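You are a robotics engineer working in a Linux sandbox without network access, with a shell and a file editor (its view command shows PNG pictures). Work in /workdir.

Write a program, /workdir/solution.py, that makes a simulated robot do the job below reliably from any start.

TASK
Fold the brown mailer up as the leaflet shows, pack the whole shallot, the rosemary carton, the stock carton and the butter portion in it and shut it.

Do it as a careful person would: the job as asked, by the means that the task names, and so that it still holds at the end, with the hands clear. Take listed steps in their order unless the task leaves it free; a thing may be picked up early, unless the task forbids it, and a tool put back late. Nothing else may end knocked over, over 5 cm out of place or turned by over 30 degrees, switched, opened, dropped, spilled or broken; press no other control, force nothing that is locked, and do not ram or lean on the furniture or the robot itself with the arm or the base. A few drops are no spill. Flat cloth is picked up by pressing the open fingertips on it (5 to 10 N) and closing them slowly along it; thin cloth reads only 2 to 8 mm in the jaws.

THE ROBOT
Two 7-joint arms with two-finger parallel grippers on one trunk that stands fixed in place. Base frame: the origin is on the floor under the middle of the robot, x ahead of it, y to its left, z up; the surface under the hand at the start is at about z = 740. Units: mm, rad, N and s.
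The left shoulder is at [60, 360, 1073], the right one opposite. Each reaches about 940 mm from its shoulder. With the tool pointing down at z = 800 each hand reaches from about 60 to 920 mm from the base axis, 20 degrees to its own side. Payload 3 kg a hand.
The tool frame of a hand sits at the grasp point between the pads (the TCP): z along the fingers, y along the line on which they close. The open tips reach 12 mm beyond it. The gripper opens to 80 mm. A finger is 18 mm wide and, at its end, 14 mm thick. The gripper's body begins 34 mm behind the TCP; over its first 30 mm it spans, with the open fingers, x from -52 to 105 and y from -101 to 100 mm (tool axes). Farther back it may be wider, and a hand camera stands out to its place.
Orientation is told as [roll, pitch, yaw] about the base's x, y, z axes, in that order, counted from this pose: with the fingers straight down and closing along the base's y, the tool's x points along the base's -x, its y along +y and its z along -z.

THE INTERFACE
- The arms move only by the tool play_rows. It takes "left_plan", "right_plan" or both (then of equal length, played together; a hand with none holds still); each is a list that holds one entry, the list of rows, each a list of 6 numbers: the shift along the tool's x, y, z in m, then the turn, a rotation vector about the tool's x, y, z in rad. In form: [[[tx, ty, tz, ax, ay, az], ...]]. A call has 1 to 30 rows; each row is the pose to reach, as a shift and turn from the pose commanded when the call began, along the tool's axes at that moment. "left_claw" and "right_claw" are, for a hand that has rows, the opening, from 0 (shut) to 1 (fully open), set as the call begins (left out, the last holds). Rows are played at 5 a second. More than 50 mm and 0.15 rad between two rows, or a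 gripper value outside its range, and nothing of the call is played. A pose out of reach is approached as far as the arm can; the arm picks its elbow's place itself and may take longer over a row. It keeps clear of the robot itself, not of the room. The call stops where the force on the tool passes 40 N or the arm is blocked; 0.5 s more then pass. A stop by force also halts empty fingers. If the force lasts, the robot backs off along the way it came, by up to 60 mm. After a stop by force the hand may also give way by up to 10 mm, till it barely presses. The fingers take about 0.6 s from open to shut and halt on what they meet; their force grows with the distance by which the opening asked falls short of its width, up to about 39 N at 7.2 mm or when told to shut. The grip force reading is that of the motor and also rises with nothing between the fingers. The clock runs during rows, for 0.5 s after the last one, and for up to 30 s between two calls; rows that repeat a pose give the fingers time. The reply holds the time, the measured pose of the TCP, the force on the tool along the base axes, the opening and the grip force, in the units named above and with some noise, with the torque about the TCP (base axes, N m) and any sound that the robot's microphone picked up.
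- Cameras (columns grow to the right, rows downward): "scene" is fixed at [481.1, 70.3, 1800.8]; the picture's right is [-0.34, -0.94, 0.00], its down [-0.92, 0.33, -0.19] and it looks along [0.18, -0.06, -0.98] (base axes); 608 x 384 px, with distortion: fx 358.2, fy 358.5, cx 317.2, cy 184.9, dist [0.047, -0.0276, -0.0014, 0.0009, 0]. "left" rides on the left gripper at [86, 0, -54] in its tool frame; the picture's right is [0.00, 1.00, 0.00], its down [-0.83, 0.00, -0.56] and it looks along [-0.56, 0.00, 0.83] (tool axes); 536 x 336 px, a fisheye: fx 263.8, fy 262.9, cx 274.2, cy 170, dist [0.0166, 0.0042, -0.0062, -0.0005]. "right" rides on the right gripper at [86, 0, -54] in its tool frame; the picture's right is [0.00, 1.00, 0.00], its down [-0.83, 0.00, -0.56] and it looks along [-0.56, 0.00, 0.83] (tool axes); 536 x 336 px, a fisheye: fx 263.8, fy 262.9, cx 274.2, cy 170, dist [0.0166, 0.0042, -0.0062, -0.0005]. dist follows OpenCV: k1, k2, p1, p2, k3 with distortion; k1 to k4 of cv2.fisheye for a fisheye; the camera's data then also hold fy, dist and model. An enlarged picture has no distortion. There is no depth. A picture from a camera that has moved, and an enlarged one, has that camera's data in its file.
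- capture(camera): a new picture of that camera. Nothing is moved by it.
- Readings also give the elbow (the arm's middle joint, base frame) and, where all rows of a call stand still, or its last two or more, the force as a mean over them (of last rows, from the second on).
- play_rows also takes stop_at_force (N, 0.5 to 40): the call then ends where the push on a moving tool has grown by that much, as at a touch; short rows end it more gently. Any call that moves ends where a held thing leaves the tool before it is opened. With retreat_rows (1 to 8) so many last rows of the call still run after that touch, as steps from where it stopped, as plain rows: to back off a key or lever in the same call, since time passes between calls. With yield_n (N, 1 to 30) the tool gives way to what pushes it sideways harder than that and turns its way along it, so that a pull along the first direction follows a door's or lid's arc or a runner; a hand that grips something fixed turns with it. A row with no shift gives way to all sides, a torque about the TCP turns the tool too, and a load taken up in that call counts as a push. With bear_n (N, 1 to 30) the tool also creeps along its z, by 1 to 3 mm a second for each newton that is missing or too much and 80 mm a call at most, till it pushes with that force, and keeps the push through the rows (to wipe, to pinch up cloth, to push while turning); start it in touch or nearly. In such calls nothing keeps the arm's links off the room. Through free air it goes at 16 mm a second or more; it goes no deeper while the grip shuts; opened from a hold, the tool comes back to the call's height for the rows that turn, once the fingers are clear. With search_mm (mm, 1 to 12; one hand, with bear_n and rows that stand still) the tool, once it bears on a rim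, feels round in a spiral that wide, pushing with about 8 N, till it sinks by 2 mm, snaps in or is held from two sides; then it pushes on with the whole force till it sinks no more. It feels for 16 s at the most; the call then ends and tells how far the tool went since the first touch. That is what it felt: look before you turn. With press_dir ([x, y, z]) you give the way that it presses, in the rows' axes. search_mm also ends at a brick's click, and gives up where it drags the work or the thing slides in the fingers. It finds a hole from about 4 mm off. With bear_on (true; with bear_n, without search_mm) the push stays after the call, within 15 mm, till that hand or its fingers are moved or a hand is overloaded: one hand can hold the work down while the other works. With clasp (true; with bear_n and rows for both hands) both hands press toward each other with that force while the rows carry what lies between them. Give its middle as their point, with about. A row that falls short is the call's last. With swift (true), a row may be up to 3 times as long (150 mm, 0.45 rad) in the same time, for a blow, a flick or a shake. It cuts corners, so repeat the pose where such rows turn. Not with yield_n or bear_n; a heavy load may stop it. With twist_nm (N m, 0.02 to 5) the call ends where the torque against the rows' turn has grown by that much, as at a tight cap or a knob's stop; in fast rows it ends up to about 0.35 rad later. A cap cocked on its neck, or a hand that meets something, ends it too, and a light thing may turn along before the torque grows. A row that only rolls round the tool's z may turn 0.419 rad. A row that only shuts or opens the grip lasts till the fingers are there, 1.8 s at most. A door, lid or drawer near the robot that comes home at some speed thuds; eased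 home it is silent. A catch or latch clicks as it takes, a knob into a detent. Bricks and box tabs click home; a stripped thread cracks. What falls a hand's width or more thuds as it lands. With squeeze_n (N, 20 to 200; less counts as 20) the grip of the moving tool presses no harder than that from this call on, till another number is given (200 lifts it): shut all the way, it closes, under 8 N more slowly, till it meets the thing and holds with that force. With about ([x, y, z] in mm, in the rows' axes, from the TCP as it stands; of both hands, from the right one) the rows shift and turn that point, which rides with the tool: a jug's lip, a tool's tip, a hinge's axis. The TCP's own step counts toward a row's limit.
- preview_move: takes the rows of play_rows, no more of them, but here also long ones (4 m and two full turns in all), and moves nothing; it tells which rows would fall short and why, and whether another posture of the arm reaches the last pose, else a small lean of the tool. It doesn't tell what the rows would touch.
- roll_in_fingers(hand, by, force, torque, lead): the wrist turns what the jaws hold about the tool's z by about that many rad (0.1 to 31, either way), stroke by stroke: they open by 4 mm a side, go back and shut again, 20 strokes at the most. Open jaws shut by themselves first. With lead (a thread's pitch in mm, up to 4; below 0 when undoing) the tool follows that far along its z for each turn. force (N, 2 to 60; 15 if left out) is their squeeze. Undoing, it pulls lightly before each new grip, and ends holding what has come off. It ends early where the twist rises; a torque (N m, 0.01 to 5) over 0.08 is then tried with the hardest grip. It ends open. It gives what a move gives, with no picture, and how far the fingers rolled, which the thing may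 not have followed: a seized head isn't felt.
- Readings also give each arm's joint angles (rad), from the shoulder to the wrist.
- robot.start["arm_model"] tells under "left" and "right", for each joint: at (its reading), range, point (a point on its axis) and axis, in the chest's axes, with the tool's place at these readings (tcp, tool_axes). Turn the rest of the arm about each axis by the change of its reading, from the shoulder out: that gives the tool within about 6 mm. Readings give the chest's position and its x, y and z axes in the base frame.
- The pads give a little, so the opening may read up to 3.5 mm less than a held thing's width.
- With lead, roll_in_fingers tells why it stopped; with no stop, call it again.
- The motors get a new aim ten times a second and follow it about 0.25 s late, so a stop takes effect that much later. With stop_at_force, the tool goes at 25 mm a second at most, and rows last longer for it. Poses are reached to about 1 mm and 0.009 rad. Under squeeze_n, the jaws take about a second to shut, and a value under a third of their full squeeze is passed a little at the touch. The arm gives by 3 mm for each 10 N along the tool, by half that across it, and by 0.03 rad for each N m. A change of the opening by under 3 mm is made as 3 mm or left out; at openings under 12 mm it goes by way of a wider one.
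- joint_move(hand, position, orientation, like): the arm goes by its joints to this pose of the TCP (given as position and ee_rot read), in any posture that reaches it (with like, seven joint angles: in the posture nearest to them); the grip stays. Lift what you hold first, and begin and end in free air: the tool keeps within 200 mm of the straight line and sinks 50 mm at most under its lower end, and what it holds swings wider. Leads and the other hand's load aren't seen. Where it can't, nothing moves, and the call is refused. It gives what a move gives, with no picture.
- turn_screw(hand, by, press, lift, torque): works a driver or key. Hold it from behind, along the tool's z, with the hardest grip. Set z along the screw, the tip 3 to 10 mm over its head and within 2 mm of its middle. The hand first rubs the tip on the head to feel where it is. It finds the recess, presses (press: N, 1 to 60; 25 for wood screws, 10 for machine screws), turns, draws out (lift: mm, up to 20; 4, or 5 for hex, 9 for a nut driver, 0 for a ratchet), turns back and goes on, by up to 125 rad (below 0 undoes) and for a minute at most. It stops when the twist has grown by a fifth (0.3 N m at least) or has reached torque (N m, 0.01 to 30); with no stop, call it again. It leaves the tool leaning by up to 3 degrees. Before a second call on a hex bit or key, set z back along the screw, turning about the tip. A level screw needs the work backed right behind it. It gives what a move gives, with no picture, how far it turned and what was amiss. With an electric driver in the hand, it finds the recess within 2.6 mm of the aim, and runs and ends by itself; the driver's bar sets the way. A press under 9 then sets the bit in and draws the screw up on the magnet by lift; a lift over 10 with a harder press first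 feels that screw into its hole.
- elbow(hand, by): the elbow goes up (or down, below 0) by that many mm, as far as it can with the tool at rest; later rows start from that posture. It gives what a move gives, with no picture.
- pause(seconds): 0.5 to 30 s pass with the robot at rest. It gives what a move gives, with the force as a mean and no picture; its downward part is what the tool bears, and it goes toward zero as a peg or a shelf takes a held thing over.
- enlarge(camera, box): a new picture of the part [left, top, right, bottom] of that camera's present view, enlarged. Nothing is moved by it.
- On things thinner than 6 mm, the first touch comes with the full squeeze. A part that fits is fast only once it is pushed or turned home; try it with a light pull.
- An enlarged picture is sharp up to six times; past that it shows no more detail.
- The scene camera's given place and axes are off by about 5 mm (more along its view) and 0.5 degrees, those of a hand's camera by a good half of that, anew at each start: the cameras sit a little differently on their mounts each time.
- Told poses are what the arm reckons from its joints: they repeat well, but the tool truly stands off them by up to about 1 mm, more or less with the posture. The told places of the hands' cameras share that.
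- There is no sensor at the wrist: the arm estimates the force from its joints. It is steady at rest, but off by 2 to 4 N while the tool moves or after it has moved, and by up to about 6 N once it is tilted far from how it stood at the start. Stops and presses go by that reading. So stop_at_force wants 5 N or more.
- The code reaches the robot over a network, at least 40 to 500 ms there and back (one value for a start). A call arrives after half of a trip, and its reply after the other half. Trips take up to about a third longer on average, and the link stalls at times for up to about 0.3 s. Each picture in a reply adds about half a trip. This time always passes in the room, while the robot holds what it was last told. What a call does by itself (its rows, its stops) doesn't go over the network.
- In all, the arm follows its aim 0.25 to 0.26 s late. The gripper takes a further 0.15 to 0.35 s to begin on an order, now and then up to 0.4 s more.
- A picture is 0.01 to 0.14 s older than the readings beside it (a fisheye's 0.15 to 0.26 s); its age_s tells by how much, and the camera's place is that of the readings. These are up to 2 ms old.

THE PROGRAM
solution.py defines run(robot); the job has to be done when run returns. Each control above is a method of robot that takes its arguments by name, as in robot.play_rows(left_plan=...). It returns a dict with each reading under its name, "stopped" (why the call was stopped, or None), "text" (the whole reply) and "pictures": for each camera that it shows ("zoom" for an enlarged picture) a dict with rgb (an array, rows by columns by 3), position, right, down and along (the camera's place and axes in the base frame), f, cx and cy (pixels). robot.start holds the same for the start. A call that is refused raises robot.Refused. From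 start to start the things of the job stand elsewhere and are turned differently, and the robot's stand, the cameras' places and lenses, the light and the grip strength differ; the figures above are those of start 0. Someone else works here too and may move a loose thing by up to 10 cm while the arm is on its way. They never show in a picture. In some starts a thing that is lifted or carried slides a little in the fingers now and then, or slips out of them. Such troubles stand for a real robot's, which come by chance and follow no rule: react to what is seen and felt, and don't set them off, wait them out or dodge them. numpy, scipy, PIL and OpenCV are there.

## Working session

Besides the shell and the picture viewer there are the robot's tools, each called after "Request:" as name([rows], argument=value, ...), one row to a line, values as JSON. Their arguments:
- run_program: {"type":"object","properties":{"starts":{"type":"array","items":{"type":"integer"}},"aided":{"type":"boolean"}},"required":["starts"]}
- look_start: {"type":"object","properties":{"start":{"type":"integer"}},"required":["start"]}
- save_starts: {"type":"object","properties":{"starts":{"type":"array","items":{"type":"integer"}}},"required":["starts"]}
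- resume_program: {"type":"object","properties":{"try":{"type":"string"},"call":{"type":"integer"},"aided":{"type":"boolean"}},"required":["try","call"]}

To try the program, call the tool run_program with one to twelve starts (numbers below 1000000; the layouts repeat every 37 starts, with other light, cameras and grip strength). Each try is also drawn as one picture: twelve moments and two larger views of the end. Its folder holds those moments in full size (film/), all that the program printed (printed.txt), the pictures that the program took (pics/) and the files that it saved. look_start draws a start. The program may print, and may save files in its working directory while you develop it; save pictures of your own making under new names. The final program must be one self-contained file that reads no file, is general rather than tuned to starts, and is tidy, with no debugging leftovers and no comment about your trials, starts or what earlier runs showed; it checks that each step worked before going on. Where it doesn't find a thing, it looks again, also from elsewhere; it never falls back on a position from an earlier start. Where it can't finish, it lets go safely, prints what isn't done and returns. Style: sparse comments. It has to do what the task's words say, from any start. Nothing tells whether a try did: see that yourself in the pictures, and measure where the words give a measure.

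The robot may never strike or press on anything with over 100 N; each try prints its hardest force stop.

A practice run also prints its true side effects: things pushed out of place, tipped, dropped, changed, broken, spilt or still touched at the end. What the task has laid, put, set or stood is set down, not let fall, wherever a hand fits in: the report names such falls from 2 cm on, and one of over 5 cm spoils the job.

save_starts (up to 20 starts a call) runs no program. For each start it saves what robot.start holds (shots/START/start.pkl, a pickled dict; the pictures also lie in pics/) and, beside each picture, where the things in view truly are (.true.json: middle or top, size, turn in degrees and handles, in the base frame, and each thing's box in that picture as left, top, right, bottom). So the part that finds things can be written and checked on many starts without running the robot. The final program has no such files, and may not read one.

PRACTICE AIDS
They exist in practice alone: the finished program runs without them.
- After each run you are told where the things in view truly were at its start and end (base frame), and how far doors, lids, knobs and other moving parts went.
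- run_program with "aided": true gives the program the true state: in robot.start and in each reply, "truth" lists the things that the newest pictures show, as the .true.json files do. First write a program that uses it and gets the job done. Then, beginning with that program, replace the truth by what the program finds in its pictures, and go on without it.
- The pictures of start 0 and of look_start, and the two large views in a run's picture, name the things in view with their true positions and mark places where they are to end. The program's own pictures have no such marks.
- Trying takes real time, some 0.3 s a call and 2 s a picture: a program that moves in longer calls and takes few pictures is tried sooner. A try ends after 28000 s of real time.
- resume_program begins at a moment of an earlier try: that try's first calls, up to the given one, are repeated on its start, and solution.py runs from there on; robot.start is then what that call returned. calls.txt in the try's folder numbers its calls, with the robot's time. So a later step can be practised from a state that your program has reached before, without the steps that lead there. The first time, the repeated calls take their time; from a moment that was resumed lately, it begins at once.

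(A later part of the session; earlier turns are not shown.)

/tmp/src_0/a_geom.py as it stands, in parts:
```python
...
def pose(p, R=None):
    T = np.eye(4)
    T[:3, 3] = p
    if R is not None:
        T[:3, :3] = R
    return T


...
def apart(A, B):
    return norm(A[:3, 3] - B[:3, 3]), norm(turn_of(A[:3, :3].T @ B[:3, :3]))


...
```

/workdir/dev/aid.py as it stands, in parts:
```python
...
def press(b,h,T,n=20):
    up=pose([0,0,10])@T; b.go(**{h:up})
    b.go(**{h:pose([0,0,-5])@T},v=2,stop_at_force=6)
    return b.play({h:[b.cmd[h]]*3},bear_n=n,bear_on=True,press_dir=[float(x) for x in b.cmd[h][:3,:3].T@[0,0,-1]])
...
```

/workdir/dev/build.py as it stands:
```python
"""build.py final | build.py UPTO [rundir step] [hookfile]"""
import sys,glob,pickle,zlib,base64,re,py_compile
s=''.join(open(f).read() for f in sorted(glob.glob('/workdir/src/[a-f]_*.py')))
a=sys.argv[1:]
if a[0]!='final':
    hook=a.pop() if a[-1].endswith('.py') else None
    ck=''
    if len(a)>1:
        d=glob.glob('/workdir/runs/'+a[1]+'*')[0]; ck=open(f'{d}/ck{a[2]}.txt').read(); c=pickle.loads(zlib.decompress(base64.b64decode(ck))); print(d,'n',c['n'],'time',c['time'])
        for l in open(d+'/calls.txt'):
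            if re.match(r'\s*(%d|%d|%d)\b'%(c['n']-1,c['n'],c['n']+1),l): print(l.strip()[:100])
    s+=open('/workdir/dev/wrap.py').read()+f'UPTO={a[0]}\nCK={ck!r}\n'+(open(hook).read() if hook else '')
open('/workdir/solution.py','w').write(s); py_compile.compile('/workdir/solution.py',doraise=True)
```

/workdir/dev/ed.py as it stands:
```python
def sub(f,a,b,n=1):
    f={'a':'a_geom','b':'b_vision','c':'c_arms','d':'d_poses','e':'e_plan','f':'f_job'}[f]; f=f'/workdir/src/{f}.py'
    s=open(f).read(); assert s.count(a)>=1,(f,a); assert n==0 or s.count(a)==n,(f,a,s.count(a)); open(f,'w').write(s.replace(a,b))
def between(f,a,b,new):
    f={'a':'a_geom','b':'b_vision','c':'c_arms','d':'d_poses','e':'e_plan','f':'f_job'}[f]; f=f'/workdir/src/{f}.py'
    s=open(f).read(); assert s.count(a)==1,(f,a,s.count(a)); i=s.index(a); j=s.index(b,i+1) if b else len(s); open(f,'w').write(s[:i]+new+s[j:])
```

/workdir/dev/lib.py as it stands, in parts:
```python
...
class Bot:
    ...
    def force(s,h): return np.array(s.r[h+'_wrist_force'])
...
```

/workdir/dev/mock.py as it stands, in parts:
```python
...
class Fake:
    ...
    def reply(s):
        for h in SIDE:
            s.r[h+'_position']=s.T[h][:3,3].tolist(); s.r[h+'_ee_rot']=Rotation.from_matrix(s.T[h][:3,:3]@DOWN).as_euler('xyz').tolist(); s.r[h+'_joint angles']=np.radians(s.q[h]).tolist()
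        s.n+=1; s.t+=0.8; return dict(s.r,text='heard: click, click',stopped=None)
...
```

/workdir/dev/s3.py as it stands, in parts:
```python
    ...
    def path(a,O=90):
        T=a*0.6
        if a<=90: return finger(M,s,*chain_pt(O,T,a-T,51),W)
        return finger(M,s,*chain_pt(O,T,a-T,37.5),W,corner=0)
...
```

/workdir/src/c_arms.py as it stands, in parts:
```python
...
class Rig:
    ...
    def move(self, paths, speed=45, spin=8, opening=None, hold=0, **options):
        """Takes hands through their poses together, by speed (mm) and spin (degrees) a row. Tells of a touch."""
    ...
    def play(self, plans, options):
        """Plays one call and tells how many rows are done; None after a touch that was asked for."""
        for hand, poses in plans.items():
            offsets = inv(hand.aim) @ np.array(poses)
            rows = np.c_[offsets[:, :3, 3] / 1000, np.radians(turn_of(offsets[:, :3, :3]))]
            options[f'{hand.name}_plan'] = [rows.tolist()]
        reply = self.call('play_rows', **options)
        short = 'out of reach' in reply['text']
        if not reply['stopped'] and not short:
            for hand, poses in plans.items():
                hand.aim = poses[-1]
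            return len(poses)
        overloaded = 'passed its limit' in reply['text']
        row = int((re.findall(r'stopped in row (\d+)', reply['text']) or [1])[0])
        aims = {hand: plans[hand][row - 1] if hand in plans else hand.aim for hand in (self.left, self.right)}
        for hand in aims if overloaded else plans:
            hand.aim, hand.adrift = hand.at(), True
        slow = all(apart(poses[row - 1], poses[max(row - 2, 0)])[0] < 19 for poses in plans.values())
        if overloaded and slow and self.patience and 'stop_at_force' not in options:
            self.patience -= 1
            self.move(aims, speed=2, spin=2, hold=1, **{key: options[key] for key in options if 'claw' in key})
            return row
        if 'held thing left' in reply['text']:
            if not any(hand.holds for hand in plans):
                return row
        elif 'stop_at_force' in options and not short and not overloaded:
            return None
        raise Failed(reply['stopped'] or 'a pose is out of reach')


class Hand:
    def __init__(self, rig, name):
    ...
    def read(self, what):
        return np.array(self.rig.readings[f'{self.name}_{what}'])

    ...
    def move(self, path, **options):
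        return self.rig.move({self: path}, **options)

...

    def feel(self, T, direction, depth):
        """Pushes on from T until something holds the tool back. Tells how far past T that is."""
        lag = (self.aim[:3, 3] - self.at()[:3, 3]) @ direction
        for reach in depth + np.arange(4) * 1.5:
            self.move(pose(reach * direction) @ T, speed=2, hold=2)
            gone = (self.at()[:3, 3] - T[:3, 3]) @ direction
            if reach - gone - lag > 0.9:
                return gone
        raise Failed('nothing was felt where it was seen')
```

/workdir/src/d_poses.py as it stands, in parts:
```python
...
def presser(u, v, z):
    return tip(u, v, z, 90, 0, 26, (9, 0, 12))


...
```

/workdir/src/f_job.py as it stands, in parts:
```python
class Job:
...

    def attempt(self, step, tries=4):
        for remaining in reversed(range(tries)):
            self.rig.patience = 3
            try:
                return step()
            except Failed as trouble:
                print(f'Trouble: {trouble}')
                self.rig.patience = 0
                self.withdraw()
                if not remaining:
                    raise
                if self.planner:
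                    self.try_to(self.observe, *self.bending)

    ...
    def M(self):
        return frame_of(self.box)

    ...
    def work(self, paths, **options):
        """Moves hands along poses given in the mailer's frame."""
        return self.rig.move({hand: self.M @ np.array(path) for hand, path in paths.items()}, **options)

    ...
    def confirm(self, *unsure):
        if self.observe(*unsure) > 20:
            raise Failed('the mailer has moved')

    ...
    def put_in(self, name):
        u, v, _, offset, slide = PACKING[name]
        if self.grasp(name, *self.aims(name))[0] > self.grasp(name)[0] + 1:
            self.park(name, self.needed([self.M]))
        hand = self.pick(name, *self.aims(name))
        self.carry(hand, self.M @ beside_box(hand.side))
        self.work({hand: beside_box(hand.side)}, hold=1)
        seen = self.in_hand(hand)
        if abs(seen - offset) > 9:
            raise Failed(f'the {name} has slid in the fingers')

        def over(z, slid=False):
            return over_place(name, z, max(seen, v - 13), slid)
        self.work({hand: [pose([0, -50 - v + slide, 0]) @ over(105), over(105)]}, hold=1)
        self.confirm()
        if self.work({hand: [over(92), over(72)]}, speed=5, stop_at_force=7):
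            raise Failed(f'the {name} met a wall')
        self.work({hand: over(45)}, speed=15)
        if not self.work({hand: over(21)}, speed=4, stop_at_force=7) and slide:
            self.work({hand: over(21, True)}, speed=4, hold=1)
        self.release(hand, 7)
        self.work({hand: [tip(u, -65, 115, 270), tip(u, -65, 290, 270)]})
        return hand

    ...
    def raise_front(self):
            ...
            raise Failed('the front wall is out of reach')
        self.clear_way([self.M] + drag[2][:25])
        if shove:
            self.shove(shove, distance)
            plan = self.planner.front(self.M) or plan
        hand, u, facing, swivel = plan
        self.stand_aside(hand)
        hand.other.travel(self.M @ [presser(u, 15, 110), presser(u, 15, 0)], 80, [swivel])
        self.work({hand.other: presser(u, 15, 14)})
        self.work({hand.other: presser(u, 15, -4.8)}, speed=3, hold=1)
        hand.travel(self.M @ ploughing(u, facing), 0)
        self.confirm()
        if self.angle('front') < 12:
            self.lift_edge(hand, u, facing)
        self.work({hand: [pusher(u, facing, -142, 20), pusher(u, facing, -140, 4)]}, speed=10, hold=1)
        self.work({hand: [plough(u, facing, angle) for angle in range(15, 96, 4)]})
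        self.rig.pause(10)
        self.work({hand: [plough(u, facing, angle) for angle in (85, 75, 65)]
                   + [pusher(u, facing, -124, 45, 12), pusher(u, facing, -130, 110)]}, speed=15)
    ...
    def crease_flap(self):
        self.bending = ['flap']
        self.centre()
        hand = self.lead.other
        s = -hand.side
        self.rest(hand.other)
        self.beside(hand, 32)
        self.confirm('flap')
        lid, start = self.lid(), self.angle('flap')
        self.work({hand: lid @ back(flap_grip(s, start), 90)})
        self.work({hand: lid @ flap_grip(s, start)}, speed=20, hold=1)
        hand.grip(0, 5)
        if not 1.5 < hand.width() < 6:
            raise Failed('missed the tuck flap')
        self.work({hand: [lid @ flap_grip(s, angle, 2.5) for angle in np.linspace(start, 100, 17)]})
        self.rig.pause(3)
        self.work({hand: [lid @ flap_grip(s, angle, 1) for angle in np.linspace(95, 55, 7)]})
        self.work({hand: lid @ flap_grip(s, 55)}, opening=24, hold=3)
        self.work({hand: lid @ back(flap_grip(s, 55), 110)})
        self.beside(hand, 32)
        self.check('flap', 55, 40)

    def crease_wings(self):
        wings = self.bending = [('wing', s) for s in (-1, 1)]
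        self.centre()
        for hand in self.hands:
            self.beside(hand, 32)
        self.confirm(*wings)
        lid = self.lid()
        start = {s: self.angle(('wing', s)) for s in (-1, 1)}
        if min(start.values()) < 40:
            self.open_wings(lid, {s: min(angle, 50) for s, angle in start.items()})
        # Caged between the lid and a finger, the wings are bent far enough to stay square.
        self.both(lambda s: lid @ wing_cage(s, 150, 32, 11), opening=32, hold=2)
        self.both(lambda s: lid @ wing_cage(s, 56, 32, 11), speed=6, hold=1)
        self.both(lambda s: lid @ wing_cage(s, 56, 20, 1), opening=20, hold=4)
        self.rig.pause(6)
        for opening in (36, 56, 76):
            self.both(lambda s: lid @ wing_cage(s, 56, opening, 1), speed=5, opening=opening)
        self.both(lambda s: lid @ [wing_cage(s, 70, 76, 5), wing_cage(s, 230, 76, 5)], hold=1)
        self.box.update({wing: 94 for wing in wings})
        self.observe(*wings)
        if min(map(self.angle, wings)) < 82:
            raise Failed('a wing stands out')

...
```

```bash
cd /workdir/dev && grep -h -E "obs confirm.*(shut|crease_flap):" ../runs/08[2-8]*/log.txt | sed -E 's/.*<(shut|crease_flap):[0-9]+/\1/; s/sh[0-9.]+ n[0-9]+ sp[0-9.]+ \([^)]*\)//; s/ [LR][a-z]+=[^ ]*//g' | cut -c1-100; python3 - <<'E'
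import sys; sys.path.insert(0,'.')
from ed import *
sub('c',"""        if 'held thing left' in reply['text']:
            if not any(hand.holds for hand in plans):
                return row
        elif 'stop_at_force' in options and not short and not overloaded:
            return None
""","""        if 'held thing left' in reply['text']:
            if not any(hand.holds for hand in plans):
                return row
        elif not reply['stopped']:
            if all(apart(hand.aim, poses[-1])[0] < 8 for hand, poses in plans.items()):
                return len(poses)
        elif 'stop_at_force' in options:
            return None
""")
sub('c',"    def feel(self",'''    def press(self, T, force):
        """Goes on to T, and shifts from there until the tool bears that force."""
        unloaded = self.read('wrist_force')
        self.move(T, speed=3, hold=2)
        for _ in range(2):
            excess = self.read('wrist_force') - unloaded - force
            self.move(pose(np.clip(excess / 5.5, -2, 2)) @ self.aim, hold=2)

    def feel(self''')
sub('f',"""        self.work({hand.other: presser(u, 15, 14)})
        self.work({hand.other: presser(u, 15, -4.8)}, speed=3, hold=1)
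""","""        self.work({hand.other: presser(u, 15, 14)}, hold=2)
        hand.other.press(self.M @ presser(u, 15, -3.5), self.M[:3, :3] @ [0, 3, 17])
""")
sub('f',"self.confirm(*wings)","self.confirm()")
sub('f',"self.confirm('flap')","self.confirm()")
sub('f',"def attempt(self, step, tries=4)","def attempt(self, step, tries=5)")
E
```

```text
crease_flap  err(1.5 0.3 0.5) front=90 back=89 flap=-1/-0
shut  err(1.0 -0.4 -0.7) front=90 back=89 lid=3/1 flap=54/54
crease_flap  err(1.2 -0.2 0.3) front=90 back=89 flap=0/-0
shut  err(0.3 -1.3 0.1) front=90 back=89 lid=2/1 flap=54/56
crease_flap  err(0.4 0.2 0.1) front=90 back=89 flap=1/0
shut  err(1.3 0.6 -0.8) front=90 back=89 lid=2/2 flap=55/56
crease_flap  err(2.0 -0.7 0.1) front=90 back=89 flap=-0/0
shut  err(0.5 -0.5 -0.3) front=90 back=89 lid=1/-1 flap=44/46
crease_flap  err(-1.6 -0.5 -0.2) front=90 back=89 flap=3/-0
shut  err(-0.0 -1.4 0.1) front=90 back=89 lid=3/1 flap=53/55
crease_flap  err(1.5 -0.1 0.4) front=90 back=89 flap=0/0
shut  err(0.1 1.0 -0.8) front=90 back=89 lid=2/-0 flap=55/56
crease_flap  err(-0.3 -0.5 0.0) front=90 back=89 flap=1/0
shut  err(-0.8 0.3 0.2) front=90 back=89 lid=1/0 flap=56/56
crease_flap  err(-1.1 0.3 0.0) front=90 back=89 flap=3/-0
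shut  err(-0.3 -0.7 0.2) front=90 back=89 lid=2/0 flap=54/55
```

```bash
cd /workdir && python3 dev/build.py 15
```

```text
(no output)
```

Request:
run_program(starts=[3,56,59,68,67,41], aided=true)

```text
start 3: the program ran to its end; ended at 1080 s after 524 calls; force stops 0; side effects: none; picture: runs/089_start3/film.png
truly, at the start (base frame, mm): brown mailer middle [413.0, -94.0, 741.0], turned -76.0 degrees; whole shallot middle [450.0, 390.0, 755.0], turned 126.0 degrees; brown mailer inside top [417.0, -93.0, 743.0], turned -76.0 degrees; rosemary carton middle [673.0, 286.0, 751.0], turned -140.0 degrees; stock carton middle [358.0, -385.0, 751.0], turned -173.0 degrees; butter portion middle [736.0, -320.0, 751.0], turned -29.0 degrees; brown mailer right inner wall middle [465.0, -296.0, 741.0], turned to 0.0 degrees (shut 90.0, open 0.0); brown mailer right back ear middle [543.0, -201.0, 741.0], turned to 0.0 degrees (shut 90.0, open 0.0); brown mailer right wall top middle [456.0, -263.0, 741.0], turned to 0.0 degrees (shut 90.0, open 0.0); brown mailer right lid wing middle [638.0, -161.0, 741.0], turned to 0.0 degrees (shut 90.0, open 0.0); brown mailer right outer wall middle [448.0, -229.0, 741.0], turned to 0.0 degrees (shut 90.0, open 0.0); brown mailer left lid wing middle [579.0, 73.0, 741.0], turned to 0.0 degrees (shut 90.0, open 0.0); brown mailer left back ear middle [476.0, 63.0, 741.0], turned to 0.0 degrees (shut 90.0, open 0.0); brown mailer right front ear middle [351.0, -250.0, 741.0], turned to -0.0 degrees (shut 90.0, open 0.0); purple basil seedling middle [550.0, -620.0, 791.0], turned -90.0 degrees; brown mailer back wall middle [511.0, -69.0, 741.0], turned to -0.0 degrees (shut 90.0, open 0.0)
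truly, at the end (base frame, mm): brown mailer middle [492.0, -14.0, 741.0], turned -94.0 degrees; whole shallot middle [456.0, -17.0, 758.0], turned -153.0 degrees; brown mailer inside top [496.0, -14.0, 743.0], turned -94.0 degrees; rosemary carton middle [501.0, 33.0, 754.0], turned 175.0 degrees; stock carton middle [478.0, -66.0, 754.0], turned 176.0 degrees; butter portion middle [520.0, -29.0, 754.0], turned -4.0 degrees; brown mailer right wall top middle [484.0, -119.0, 805.0], turned to 81.6 degrees (shut 90.0, open 0.0); decaf pod middle [432.0, 470.0, 762.0], turned 60.0 degrees; brown mailer left wall top middle [499.0, 91.0, 805.0], turned to 80.3 degrees (shut 90.0, open 0.0); brown mailer right outer wall middle [484.0, -122.0, 773.0], turned to 89.6 degrees (shut 90.0, open 0.0); dark roast pod middle [350.0, 470.0, 762.0], turned -40.0 degrees; brown mailer right inner wall middle [484.0, -115.0, 774.0], turned to 97.7 degrees (shut 90.0, open 0.0); brown mailer right lid wing middle [484.0, -109.0, 779.0], turned to 94.5 degrees (shut 90.0, open 0.0); brown mailer right front ear middle [446.0, -116.0, 772.0], turned to 89.6 degrees (shut 90.0, open 0.0); brown mailer right back ear middle [521.0, -121.0, 771.0], turned to 89.6 degrees (shut 90.0, open 0.0); brown mailer left outer wall middle [499.0, 94.0, 773.0], turned to 89.6 degrees (shut 90.0, open 0.0)
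truly, parts that move: brown mailer right inner wall turns from 90 (shut) to 0 (open) degrees: 0 at the start, 0 to 115.1 on the way, 97.7 at the end; brown mailer right back ear turns from 90 (shut) to 0 (open) degrees: 0 at the start, 0 to 137 on the way, 89.6 at the end; brown mailer right wall top turns from 90 (shut) to 0 (open) degrees: 0 at the start, 0 to 98.2 on the way, 81.6 at the end; brown mailer right lid wing turns from 90 (shut) to 0 (open) degrees: 0 at the start, -0.1 to 159.4 on the way, 94.5 at the end; brown mailer right outer wall turns from 90 (shut) to 0 (open) degrees: 0 at the start, -1.1 to 92.3 on the way, 89.6 at the end; brown mailer left lid wing turns from 90 (shut) to 0 (open) degrees: 0 at the start, -1.2 to 156 on the way, 92.4 at the end; brown mailer left back ear turns from 90 (shut) to 0 (open) degrees: 0 at the start, 0 to 143.2 on the way, 89.6 at the end; brown mailer right front ear turns from 90 (shut) to 0 (open) degrees: -0 at the start, -0 to 138.6 on the way, 89.6 at the end

start 56: the program ran to its end; ended at 1147 s after 507 calls; force stops 1, the hardest at 40 N; side effects: none; picture: runs/089_start56/film.png
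truly, at the start (base frame, mm): brown mailer middle [575.0, 198.0, 742.0], turned -167.0 degrees; whole shallot middle [345.0, 404.0, 755.0], turned -151.0 degrees; brown mailer inside top [576.0, 194.0, 743.0], turned -167.0 degrees; rosemary carton middle [467.0, 470.0, 751.0], turned 147.0 degrees; stock carton middle [454.0, -338.0, 751.0], turned -153.0 degrees; butter portion middle [374.0, -219.0, 751.0], turned 4.0 degrees; brown mailer right front ear middle [420.0, 265.0, 742.0], turned to -0.0 degrees (shut 90.0, open 0.0); brown mailer right lid wing middle [501.0, -25.0, 742.0], turned to 0.0 degrees (shut 90.0, open 0.0); brown mailer lid middle [618.0, 3.0, 742.0], turned to -0.0 degrees (shut 90.0, open 0.0); brown mailer tuck flap middle [639.0, -90.0, 742.0], turned to 0.0 degrees (shut 90.0, open 0.0); brown mailer front wall middle [553.0, 296.0, 742.0], turned to -0.0 degrees (shut 90.0, open 0.0); brown mailer right back ear middle [464.0, 71.0, 742.0], turned to -0.0 degrees (shut 90.0, open 0.0); brown mailer back wall middle [597.0, 100.0, 742.0], turned to 0.0 degrees (shut 90.0, open 0.0); brown mailer right outer wall middle [438.0, 167.0, 742.0], turned to 0.0 degrees (shut 90.0, open 0.0); decaf pod middle [432.0, 620.0, 762.0], turned 60.0 degrees; brown mailer right wall top middle [404.0, 160.0, 742.0], turned to -0.0 degrees (shut 90.0, open 0.0)
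truly, at the end (base frame, mm): brown mailer middle [501.0, -4.0, 741.0], turned -91.0 degrees; whole shallot middle [468.0, -11.0, 758.0], turned -148.0 degrees; brown mailer inside top [505.0, -4.0, 743.0], turned -91.0 degrees; rosemary carton middle [510.0, 43.0, 754.0], turned 178.0 degrees; stock carton middle [491.0, -58.0, 754.0], turned 179.0 degrees; butter portion middle [530.0, -18.0, 754.0], turned -2.0 degrees; rosemary seedling middle [455.0, -470.0, 791.0], turned -90.0 degrees; purple basil seedling middle [550.0, -470.0, 791.0], turned -90.0 degrees; golden thyme seedling middle [360.0, -470.0, 791.0], turned -90.0 degrees; brown mailer right wall top middle [499.0, -109.0, 805.0], turned to 84.1 degrees (shut 90.0, open 0.0); brown mailer left wall top middle [504.0, 101.0, 805.0], turned to 79.5 degrees (shut 90.0, open 0.0); brown mailer right outer wall middle [499.0, -112.0, 773.0], turned to 89.6 degrees (shut 90.0, open 0.0); brown mailer right front ear middle [461.0, -108.0, 772.0], turned to 89.6 degrees (shut 90.0, open 0.0); brown mailer right lid wing middle [498.0, -99.0, 780.0], turned to 94.5 degrees (shut 90.0, open 0.0); brown mailer right inner wall middle [499.0, -105.0, 774.0], turned to 95.2 degrees (shut 90.0, open 0.0); brown mailer left outer wall middle [504.0, 104.0, 773.0], turned to 89.7 degrees (shut 90.0, open 0.0)
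truly, parts that move: brown mailer right front ear turns from 90 (shut) to 0 (open) degrees: -0 at the start, -0 to 138.3 on the way, 89.6 at the end; brown mailer right lid wing turns from 90 (shut) to 0 (open) degrees: 0 at the start, -0.5 to 159.2 on the way, 94.5 at the end; brown mailer lid turns from 90 (shut) to 0 (open) degrees: -0 at the start, -1.4 to 89.5 on the way, 89.5 at the end; brown mailer tuck flap turns from 90 (shut) to 0 (open) degrees: 0 at the start, -0.1 to 113.7 on the way, 90.1 at the end; brown mailer front wall turns from 90 (shut) to 0 (open) degrees: -0 at the start, -0 to 126 on the way, 89.4 at the end; brown mailer right back ear turns from 90 (shut) to 0 (open) degrees: -0 at the start, -0 to 139 on the way, 89.6 at the end; brown mailer back wall turns from 90 (shut) to 0 (open) degrees: 0 at the start, 0 to 136.6 on the way, 91 at the end; brown mailer right outer wall turns from 90 (shut) to 0 (open) degrees: 0 at the start, -1.1 to 93.1 on the way, 89.6 at the end

start 59: the program ran to its end; ended at 1030 s after 558 calls; force stops 1, the hardest at 40 N; side effects: none; picture: runs/089_start59/film.png
truly, at the start (base frame, mm): brown mailer middle [538.0, 86.0, 742.0], turned -166.0 degrees; whole shallot middle [754.0, 356.0, 755.0], turned 163.0 degrees; brown mailer inside top [539.0, 82.0, 743.0], turned -166.0 degrees; rosemary carton middle [560.0, 335.0, 751.0], turned 119.0 degrees; stock carton middle [597.0, -291.0, 751.0], turned -16.0 degrees; butter portion middle [421.0, -283.0, 751.0], turned -74.0 degrees; brown mailer right lid wing middle [471.0, -139.0, 742.0], turned to 0.0 degrees (shut 90.0, open 0.0); brown mailer lid middle [587.0, -108.0, 742.0], turned to -0.0 degrees (shut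 90.0, open 0.0); brown mailer tuck flap middle [611.0, -200.0, 741.0], turned to 0.0 degrees (shut 90.0, open 0.0); brown mailer right back ear middle [431.0, -44.0, 742.0], turned to -0.0 degrees (shut 90.0, open 0.0); brown mailer front wall middle [514.0, 183.0, 742.0], turned to -0.0 degrees (shut 90.0, open 0.0); brown mailer back wall middle [563.0, -12.0, 742.0], turned to -0.1 degrees (shut 90.0, open 0.0); brown mailer right front ear middle [382.0, 149.0, 742.0], turned to -0.0 degrees (shut 90.0, open 0.0); brown mailer left front ear middle [646.0, 215.0, 742.0], turned to -0.0 degrees (shut 90.0, open 0.0); brown mailer left lid wing middle [705.0, -80.0, 742.0], turned to 0.0 degrees (shut 90.0, open 0.0); brown mailer right outer wall middle [403.0, 51.0, 742.0], turned to -0.1 degrees (shut 90.0, open 0.0)
truly, at the end (base frame, mm): brown mailer middle [493.0, -6.0, 741.0], turned -93.0 degrees; brown mailer inside top [497.0, -6.0, 743.0], turned -93.0 degrees; stock carton middle [481.0, -63.0, 754.0], turned -3.0 degrees; butter portion middle [521.0, -18.0, 754.0], turned -4.0 degrees; brown mailer right wall top middle [487.0, -111.0, 805.0], turned to 83.3 degrees (shut 90.0, open 0.0); golden thyme seedling middle [460.0, -520.0, 791.0], turned -90.0 degrees; brown mailer left wall top middle [499.0, 100.0, 805.0], turned to 80.5 degrees (shut 90.0, open 0.0); rosemary seedling middle [555.0, -520.0, 791.0], turned -90.0 degrees; brown mailer right outer wall middle [487.0, -114.0, 773.0], turned to 89.6 degrees (shut 90.0, open 0.0); brown mailer right lid wing middle [486.0, -102.0, 780.0], turned to 91.3 degrees (shut 90.0, open 0.0); brown mailer right inner wall middle [487.0, -107.0, 774.0], turned to 96.0 degrees (shut 90.0, open 0.0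); brown mailer right back ear middle [524.0, -113.0, 771.0], turned to 89.6 degrees (shut 90.0, open 0.0); brown mailer left outer wall middle [499.0, 103.0, 773.0], turned to 89.6 degrees (shut 90.0, open 0.0); brown mailer left lid wing middle [497.0, 90.0, 780.0], turned to 94.6 degrees (shut 90.0, open 0.0); brown mailer left inner wall middle [499.0, 96.0, 775.0], turned to 98.7 degrees (shut 90.0, open 0.0); brown mailer left back ear middle [536.0, 97.0, 771.0], turned to 89.6 degrees (shut 90.0, open 0.0)
truly, parts that move: brown mailer right lid wing turns from 90 (shut) to 0 (open) degrees: 0 at the start, 0 to 154.5 on the way, 91.3 at the end; brown mailer lid turns from 90 (shut) to 0 (open) degrees: -0 at the start, -1.4 to 89.4 on the way, 89.4 at the end; brown mailer tuck flap turns from 90 (shut) to 0 (open) degrees: 0 at the start, -0.1 to 111.1 on the way, 90.2 at the end; brown mailer right back ear turns from 90 (shut) to 0 (open) degrees: -0 at the start, -3.8 to 139.6 on the way, 89.6 at the end; brown mailer front wall turns from 90 (shut) to 0 (open) degrees: -0 at the start, -0 to 126.4 on the way, 89.3 at the end; brown mailer back wall turns from 90 (shut) to 0 (open) degrees: -0.1 at the start, -0.1 to 137 on the way, 91 at the end; brown mailer right front ear turns from 90 (shut) to 0 (open) degrees: -0 at the start, -0 to 139.2 on the way, 89.6 at the end; brown mailer left front ear turns from 90 (shut) to 0 (open) degrees: -0 at the start, -0 to 139.3 on the way, 89.6 at the end

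start 68: the program ran to its end; ended at 1054 s after 531 calls; force stops 1, the hardest at 40 N; side effects: none; picture: runs/089_start68/film.png
truly, at the start (base frame, mm): brown mailer middle [613.0, -25.0, 742.0], turned 99.0 degrees; whole shallot middle [332.0, 275.0, 755.0], turned 87.0 degrees; brown mailer inside top [609.0, -26.0, 743.0], turned 99.0 degrees; rosemary carton middle [529.0, 357.0, 751.0], turned -64.0 degrees; stock carton middle [556.0, -435.0, 751.0], turned 50.0 degrees; butter portion middle [460.0, -317.0, 751.0], turned 158.0 degrees; brown mailer left lid wing middle [432.0, -174.0, 742.0], turned to 0.0 degrees (shut 90.0, open 0.0); brown mailer left back ear middle [535.0, -174.0, 742.0], turned to -0.0 degrees (shut 90.0, open 0.0); brown mailer right back ear middle [494.0, 95.0, 742.0], turned to -0.0 degrees (shut 90.0, open 0.0); brown mailer right inner wall middle [582.0, 182.0, 742.0], turned to -0.0 degrees (shut 90.0, open 0.0); brown mailer right wall top middle [587.0, 148.0, 742.0], turned to -0.0 degrees (shut 90.0, open 0.0); brown mailer left inner wall middle [644.0, -232.0, 742.0], turned to -0.0 degrees (shut 90.0, open 0.0); brown mailer right outer wall middle [592.0, 114.0, 742.0], turned to 0.0 degrees (shut 90.0, open 0.0); brown mailer left wall top middle [639.0, -198.0, 742.0], turned to -0.0 degrees (shut 90.0, open 0.0); brown mailer left outer wall middle [634.0, -163.0, 742.0], turned to 0.0 degrees (shut 90.0, open 0.0); brown mailer right lid wing middle [396.0, 64.0, 742.0], turned to 0.0 degrees (shut 90.0, open 0.0)
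truly, at the end (base frame, mm): brown mailer middle [498.0, -3.0, 741.0], turned -93.0 degrees; brown mailer inside top [502.0, -3.0, 743.0], turned -93.0 degrees; rosemary carton middle [508.0, 46.0, 754.0], turned -4.0 degrees; stock carton middle [486.0, -56.0, 754.0], turned -3.0 degrees; butter portion middle [526.0, -16.0, 754.0], turned 177.0 degrees; brown mailer right wall top middle [492.0, -108.0, 805.0], turned to 82.5 degrees (shut 90.0, open 0.0); brown mailer left wall top middle [504.0, 102.0, 805.0], turned to 79.8 degrees (shut 90.0, open 0.0); brown mailer right outer wall middle [492.0, -111.0, 773.0], turned to 89.6 degrees (shut 90.0, open 0.0); decaf pod middle [432.0, 520.0, 762.0], turned 60.0 degrees; brown mailer right lid wing middle [491.0, -98.0, 780.0], turned to 95.0 degrees (shut 90.0, open 0.0); brown mailer right inner wall middle [492.0, -104.0, 774.0], turned to 96.8 degrees (shut 90.0, open 0.0); brown mailer right front ear middle [454.0, -106.0, 772.0], turned to 89.6 degrees (shut 90.0, open 0.0); brown mailer left front ear middle [466.0, 104.0, 772.0], turned to 89.6 degrees (shut 90.0, open 0.0); brown mailer left outer wall middle [504.0, 105.0, 773.0], turned to 89.6 degrees (shut 90.0, open 0.0); brown mailer right back ear middle [529.0, -110.0, 771.0], turned to 89.6 degrees (shut 90.0, open 0.0); brown mailer left lid wing middle [502.0, 93.0, 780.0], turned to 93.3 degrees (shut 90.0, open 0.0)
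truly, parts that move: brown mailer left lid wing turns from 90 (shut) to 0 (open) degrees: 0 at the start, -0.1 to 157.8 on the way, 93.3 at the end; brown mailer left back ear turns from 90 (shut) to 0 (open) degrees: -0 at the start, -0 to 140.7 on the way, 89.6 at the end; brown mailer right back ear turns from 90 (shut) to 0 (open) degrees: -0 at the start, -0 to 139.4 on the way, 89.6 at the end; brown mailer right inner wall turns from 90 (shut) to 0 (open) degrees: -0 at the start, -0 to 116 on the way, 96.8 at the end; brown mailer right wall top turns from 90 (shut) to 0 (open) degrees: -0 at the start, -0 to 98 on the way, 82.5 at the end; brown mailer left inner wall turns from 90 (shut) to 0 (open) degrees: -0 at the start, -0.1 to 114.8 on the way, 99.4 at the end; brown mailer right outer wall turns from 90 (shut) to 0 (open) degrees: 0 at the start, -1.3 to 94 on the way, 89.6 at the end; brown mailer left wall top turns from 90 (shut) to 0 (open) degrees: -0 at the start, -0.2 to 98.4 on the way, 79.8 at the end

start 67: the program ran to its end; ended at 1041 s after 509 calls; force stops 1, the hardest at 40 N; side effects: none; picture: runs/089_start67/film.png
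truly, at the start (base frame, mm): brown mailer middle [567.0, -3.0, 742.0], turned 128.0 degrees; whole shallot middle [552.0, 348.0, 755.0], turned 35.0 degrees; brown mailer inside top [564.0, -6.0, 743.0], turned 128.0 degrees; rosemary carton middle [462.0, 319.0, 751.0], turned 103.0 degrees; stock carton middle [415.0, -323.0, 751.0], turned 92.0 degrees; butter portion middle [536.0, -365.0, 751.0], turned -98.0 degrees; brown mailer right front ear middle [563.0, 165.0, 742.0], turned to -0.0 degrees (shut 90.0, open 0.0); brown mailer left lid wing middle [482.0, -222.0, 742.0], turned to -0.0 degrees (shut 90.0, open 0.0); brown mailer left back ear middle [572.0, -172.0, 742.0], turned to -0.0 degrees (shut 90.0, open 0.0); brown mailer front wall middle [647.0, 58.0, 742.0], turned to -0.0 degrees (shut 90.0, open 0.0); brown mailer right outer wall middle [482.0, 108.0, 742.0], turned to 0.0 degrees (shut 90.0, open 0.0); brown mailer right wall top middle [461.0, 135.0, 742.0], turned to -0.0 degrees (shut 90.0, open 0.0); brown mailer right inner wall middle [440.0, 162.0, 742.0], turned to -0.0 degrees (shut 90.0, open 0.0); rosemary seedling middle [555.0, -520.0, 791.0], turned -90.0 degrees; golden thyme seedling middle [460.0, -520.0, 791.0], turned -90.0 degrees; brown mailer left inner wall middle [695.0, -169.0, 742.0], turned to -0.0 degrees (shut 90.0, open 0.0)
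truly, at the end (base frame, mm): brown mailer middle [485.0, -6.0, 741.0], turned -91.0 degrees; brown mailer inside top [489.0, -6.0, 743.0], turned -91.0 degrees; stock carton middle [474.0, -61.0, 754.0], turned 179.0 degrees; butter portion middle [514.0, -21.0, 754.0], turned 179.0 degrees; brown mailer right wall top middle [483.0, -111.0, 805.0], turned to 86.5 degrees (shut 90.0, open 0.0); golden thyme seedling middle [460.0, -520.0, 791.0], turned -90.0 degrees; brown mailer left wall top middle [488.0, 99.0, 805.0], turned to 79.5 degrees (shut 90.0, open 0.0); rosemary seedling middle [555.0, -520.0, 791.0], turned -90.0 degrees; brown mailer right outer wall middle [483.0, -115.0, 773.0], turned to 89.6 degrees (shut 90.0, open 0.0); brown mailer right lid wing middle [482.0, -101.0, 781.0], turned to 94.3 degrees (shut 90.0, open 0.0); brown mailer right inner wall middle [483.0, -107.0, 774.0], turned to 92.9 degrees (shut 90.0, open 0.0); brown mailer right front ear middle [445.0, -110.0, 772.0], turned to 89.6 degrees (shut 90.0, open 0.0); brown mailer right back ear middle [520.0, -112.0, 771.0], turned to 89.6 degrees (shut 90.0, open 0.0); brown mailer left outer wall middle [488.0, 102.0, 773.0], turned to 89.7 degrees (shut 90.0, open 0.0); brown mailer left front ear middle [450.0, 100.0, 772.0], turned to 89.6 degrees (shut 90.0, open 0.0); brown mailer left lid wing middle [486.0, 90.0, 781.0], turned to 91.2 degrees (shut 90.0, open 0.0)
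truly, parts that move: brown mailer right front ear turns from 90 (shut) to 0 (open) degrees: -0 at the start, -0 to 141 on the way, 89.6 at the end; brown mailer left lid wing turns from 90 (shut) to 0 (open) degrees: -0 at the start, -0.7 to 159.3 on the way, 91.2 at the end; brown mailer left back ear turns from 90 (shut) to 0 (open) degrees: -0 at the start, -0 to 141.6 on the way, 89.6 at the end; brown mailer front wall turns from 90 (shut) to 0 (open) degrees: -0 at the start, -0 to 126.1 on the way, 89.2 at the end; brown mailer right outer wall turns from 90 (shut) to 0 (open) degrees: 0 at the start, -0.6 to 93.1 on the way, 89.6 at the end; brown mailer right wall top turns from 90 (shut) to 0 (open) degrees: -0 at the start, -0 to 98.1 on the way, 86.5 at the end; brown mailer right inner wall turns from 90 (shut) to 0 (open) degrees: -0 at the start, -0 to 109 on the way, 92.9 at the end; brown mailer left inner wall turns from 90 (shut) to 0 (open) degrees: -0 at the start, -0.1 to 119.6 on the way, 99.8 at the end

start 41: the program ran to its end; ended at 1169 s after 544 calls; force stops 1, the hardest at 40 N; side effects: none; picture: runs/089_start41/film.png
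truly, at the start (base frame, mm): brown mailer middle [421.0, -80.0, 742.0], turned -77.0 degrees; whole shallot middle [297.0, 252.0, 755.0], turned 99.0 degrees; brown mailer inside top [425.0, -79.0, 743.0], turned -77.0 degrees; rosemary carton middle [579.0, 259.0, 751.0], turned 64.0 degrees; stock carton middle [351.0, -477.0, 751.0], turned 61.0 degrees; butter portion middle [484.0, -396.0, 751.0], turned 87.0 degrees; brown mailer right inner wall middle [468.0, -284.0, 742.0], turned to -0.0 degrees (shut 90.0, open 0.0); brown mailer right wall top middle [460.0, -251.0, 742.0], turned to -0.0 degrees (shut 90.0, open 0.0); brown mailer right back ear middle [548.0, -191.0, 742.0], turned to -0.0 degrees (shut 90.0, open 0.0); brown mailer right outer wall middle [452.0, -217.0, 742.0], turned to 0.0 degrees (shut 90.0, open 0.0); brown mailer left lid wing middle [591.0, 82.0, 742.0], turned to 0.0 degrees (shut 90.0, open 0.0); brown mailer left back ear middle [488.0, 75.0, 742.0], turned to -0.0 degrees (shut 90.0, open 0.0); brown mailer right lid wing middle [644.0, -153.0, 742.0], turned to 0.0 degrees (shut 90.0, open 0.0); brown mailer right front ear middle [355.0, -235.0, 742.0], turned to -0.0 degrees (shut 90.0, open 0.0); brown mailer lid middle [616.0, -36.0, 742.0], turned to -0.0 degrees (shut 90.0, open 0.0); brown mailer left wall top middle [382.0, 90.0, 742.0], turned to -0.0 degrees (shut 90.0, open 0.0)
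truly, at the end (base frame, mm): brown mailer middle [478.0, 2.0, 741.0], turned -90.0 degrees; brown mailer inside top [482.0, 2.0, 743.0], turned -90.0 degrees; rosemary carton middle [483.0, 49.0, 754.0], turned 0.0 degrees; decaf pod middle [382.0, 420.0, 762.0], turned 60.0 degrees; brown mailer left wall top middle [478.0, 107.0, 805.0], turned to 80.2 degrees (shut 90.0, open 0.0); brown mailer right wall top middle [479.0, -103.0, 805.0], turned to 81.6 degrees (shut 90.0, open 0.0); dark roast pod middle [300.0, 420.0, 762.0], turned -40.0 degrees; brown mailer left outer wall middle [477.0, 110.0, 773.0], turned to 89.6 degrees (shut 90.0, open 0.0); dark roast pod middle [382.0, 500.0, 762.0], turned 10.0 degrees; brown mailer right outer wall middle [479.0, -107.0, 773.0], turned to 89.6 degrees (shut 90.0, open 0.0); brown mailer left lid wing middle [476.0, 97.0, 780.0], turned to 93.7 degrees (shut 90.0, open 0.0); brown mailer left inner wall middle [478.0, 103.0, 775.0], turned to 99.1 degrees (shut 90.0, open 0.0); brown mailer left front ear middle [439.0, 107.0, 772.0], turned to 89.6 degrees (shut 90.0, open 0.0); brown mailer right lid wing middle [478.0, -94.0, 780.0], turned to 92.6 degrees (shut 90.0, open 0.0); brown mailer right inner wall middle [479.0, -100.0, 774.0], turned to 97.7 degrees (shut 90.0, open 0.0); brown mailer left back ear middle [515.0, 107.0, 771.0], turned to 89.6 degrees (shut 90.0, open 0.0)
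truly, parts that move: brown mailer right inner wall turns from 90 (shut) to 0 (open) degrees: -0 at the start, -0 to 110.4 on the way, 97.7 at the end; brown mailer right wall top turns from 90 (shut) to 0 (open) degrees: -0 at the start, -0 to 97.9 on the way, 81.6 at the end; brown mailer right back ear turns from 90 (shut) to 0 (open) degrees: -0 at the start, -0 to 138.6 on the way, 89.6 at the end; brown mailer right outer wall turns from 90 (shut) to 0 (open) degrees: 0 at the start, -1.2 to 92.8 on the way, 89.6 at the end; brown mailer left lid wing turns from 90 (shut) to 0 (open) degrees: 0 at the start, 0 to 158.3 on the way, 93.7 at the end; brown mailer left back ear turns from 90 (shut) to 0 (open) degrees: -0 at the start, -0 to 139.9 on the way, 89.6 at the end; brown mailer right lid wing turns from 90 (shut) to 0 (open) degrees: 0 at the start, 0 to 156.3 on the way, 92.6 at the end; brown mailer right front ear turns from 90 (shut) to 0 (open) degrees: -0 at the start, -0 to 140.4 on the way, 89.6 at the end
```

```bash
cd /workdir; cat > dev/lg.sh <<'E'
for f in /workdir/runs/$1_start*/log.txt; do echo "## $(basename $(dirname $f)) $(tail -1 $f | cut -c1-30)"; grep -E "Trouble|  ! |Error|File " $f | grep -v "heard: click" | sed -E 's/stops so far: [0-9]+, the hardest at //; s/the force on the tool passed its limit.*/OVER/' | cut -c1-${2:-170} | awk '{k=$0; sub(/^\[[^]]*\]/,"",k); if(!s[k]++)print}' | head -${3:-10}; done
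E
bash dev/lg.sh 089; grep -h "inside" runs/089*/log.txt | grep shallot | cut -c1-260
```

```text
## 089_start3 [524 1080] DONE (491 -14 -94) 
[69 159]   ! raise_front:1532 left hand out of reach, approached as far as the arm can: row 11 (row 11: the arm would meet the other arm; short by 3.0 mm and 0.017 rad)
[505 1049]   ! shut:1918 stopped in row 8 (left hand): the held thing left the tool; the commanded pose is now the measured one
## 089_start41 [544 1169] DONE (477 1 -90) er
[275 652]   ! move:1793<lock_side:1802<fold_side:1736 40 N / stopped in row 4 (left hand): OVER
[325 742] Trouble: the mailer is not seen clearly
## 089_start56 [507 1147] DONE (502 -5 -91) e
[422 973]   ! put_in:1461<pack:1430 40 N / stopped in row 6 (left hand): OVER
## 089_start59 [558 1030] DONE (493 -6 -93) e
[16 39] Trouble: missed the shallot
[337 674] Trouble: the mailer is not seen clearly
[474 886]   ! put_in:1461<pack:1430 40 N / stopped in row 6 (left hand): OVER
## 089_start67 [509 1041] DONE (485 -7 -91) e
[269 604]   ! move:1793<lock_side:1802<fold_side:1736 40 N / stopped in row 3 (left hand): OVER
## 089_start68 [531 1054] DONE (498 -3 -93) e
[447 902]   ! put_in:1463<pack:1430 40 N / stopped in row 1 (left hand): OVER
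[445 926]   inside shallot 0.48 [[-8, 20], [-46, -10]][5, -33, 18] rosemary 1.01 [[-68, -22], [-50, 66]][-47, 7, 14] stock 1.17 [[36, 74], [-52, 38]][54, -9, 14] butter 0.93 [[-2, 33], [-6, 66]][12, 30, 14]
[469 1014]   inside rosemary 1.07 [[-70, -22], [-52, 66]][-48, 6, 14] stock 1.17 [[38, 78], [-52, 38]][59, -7, 14] shallot 0.56 [[-10, 22], [-52, -12]][6, -33, 18] butter 0.98 [[-4, 32], [-8, 64]][13, 29, 14]
[428 982]   inside rosemary 1.02 [[-70, -24], [-52, 66]][-48, 7, 14] stock 1.20 [[34, 72], [-54, 36]][55, -10, 14] shallot 0.46 [[-8, 22], [-48, -12]][7, -34, 18] butter 1.02 [[-48, 32], [-8, 66]][13, 29, 14]
[480 894]   inside shallot 0.42 [[-8, 22], [-48, -14]][7, -35, 18] stock 1.20 [[40, 78], [-52, 38]][59, -7, 14] rosemary 1.04 [[-74, -26], [-52, 66]][-50, 6, 14] butter 1.02 [[-6, 32], [-8, 66]][12, 30, 14]
[434 894]   inside shallot 0.50 [[-10, 22], [-48, -14]][3, -28, 18] rosemary 1.06 [[-68, -22], [-52, 66]][-45, 8, 14] butter 1.00 [[-4, 32], [-10, 64]][13, 30, 14] stock 1.16 [[36, 72], [-54, 36]][55, -10, 14]
[454 911]   inside shallot 0.47 [[-8, 20], [-54, -14]][6, -35, 18] stock 1.18 [[36, 72], [-54, 38]][54, -9, 14] butter 1.01 [[-6, 30], [-8, 66]][12, 29, 14] rosemary 1.02 [[-72, -26], [-52, 66]][-49, 7, 14]
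```

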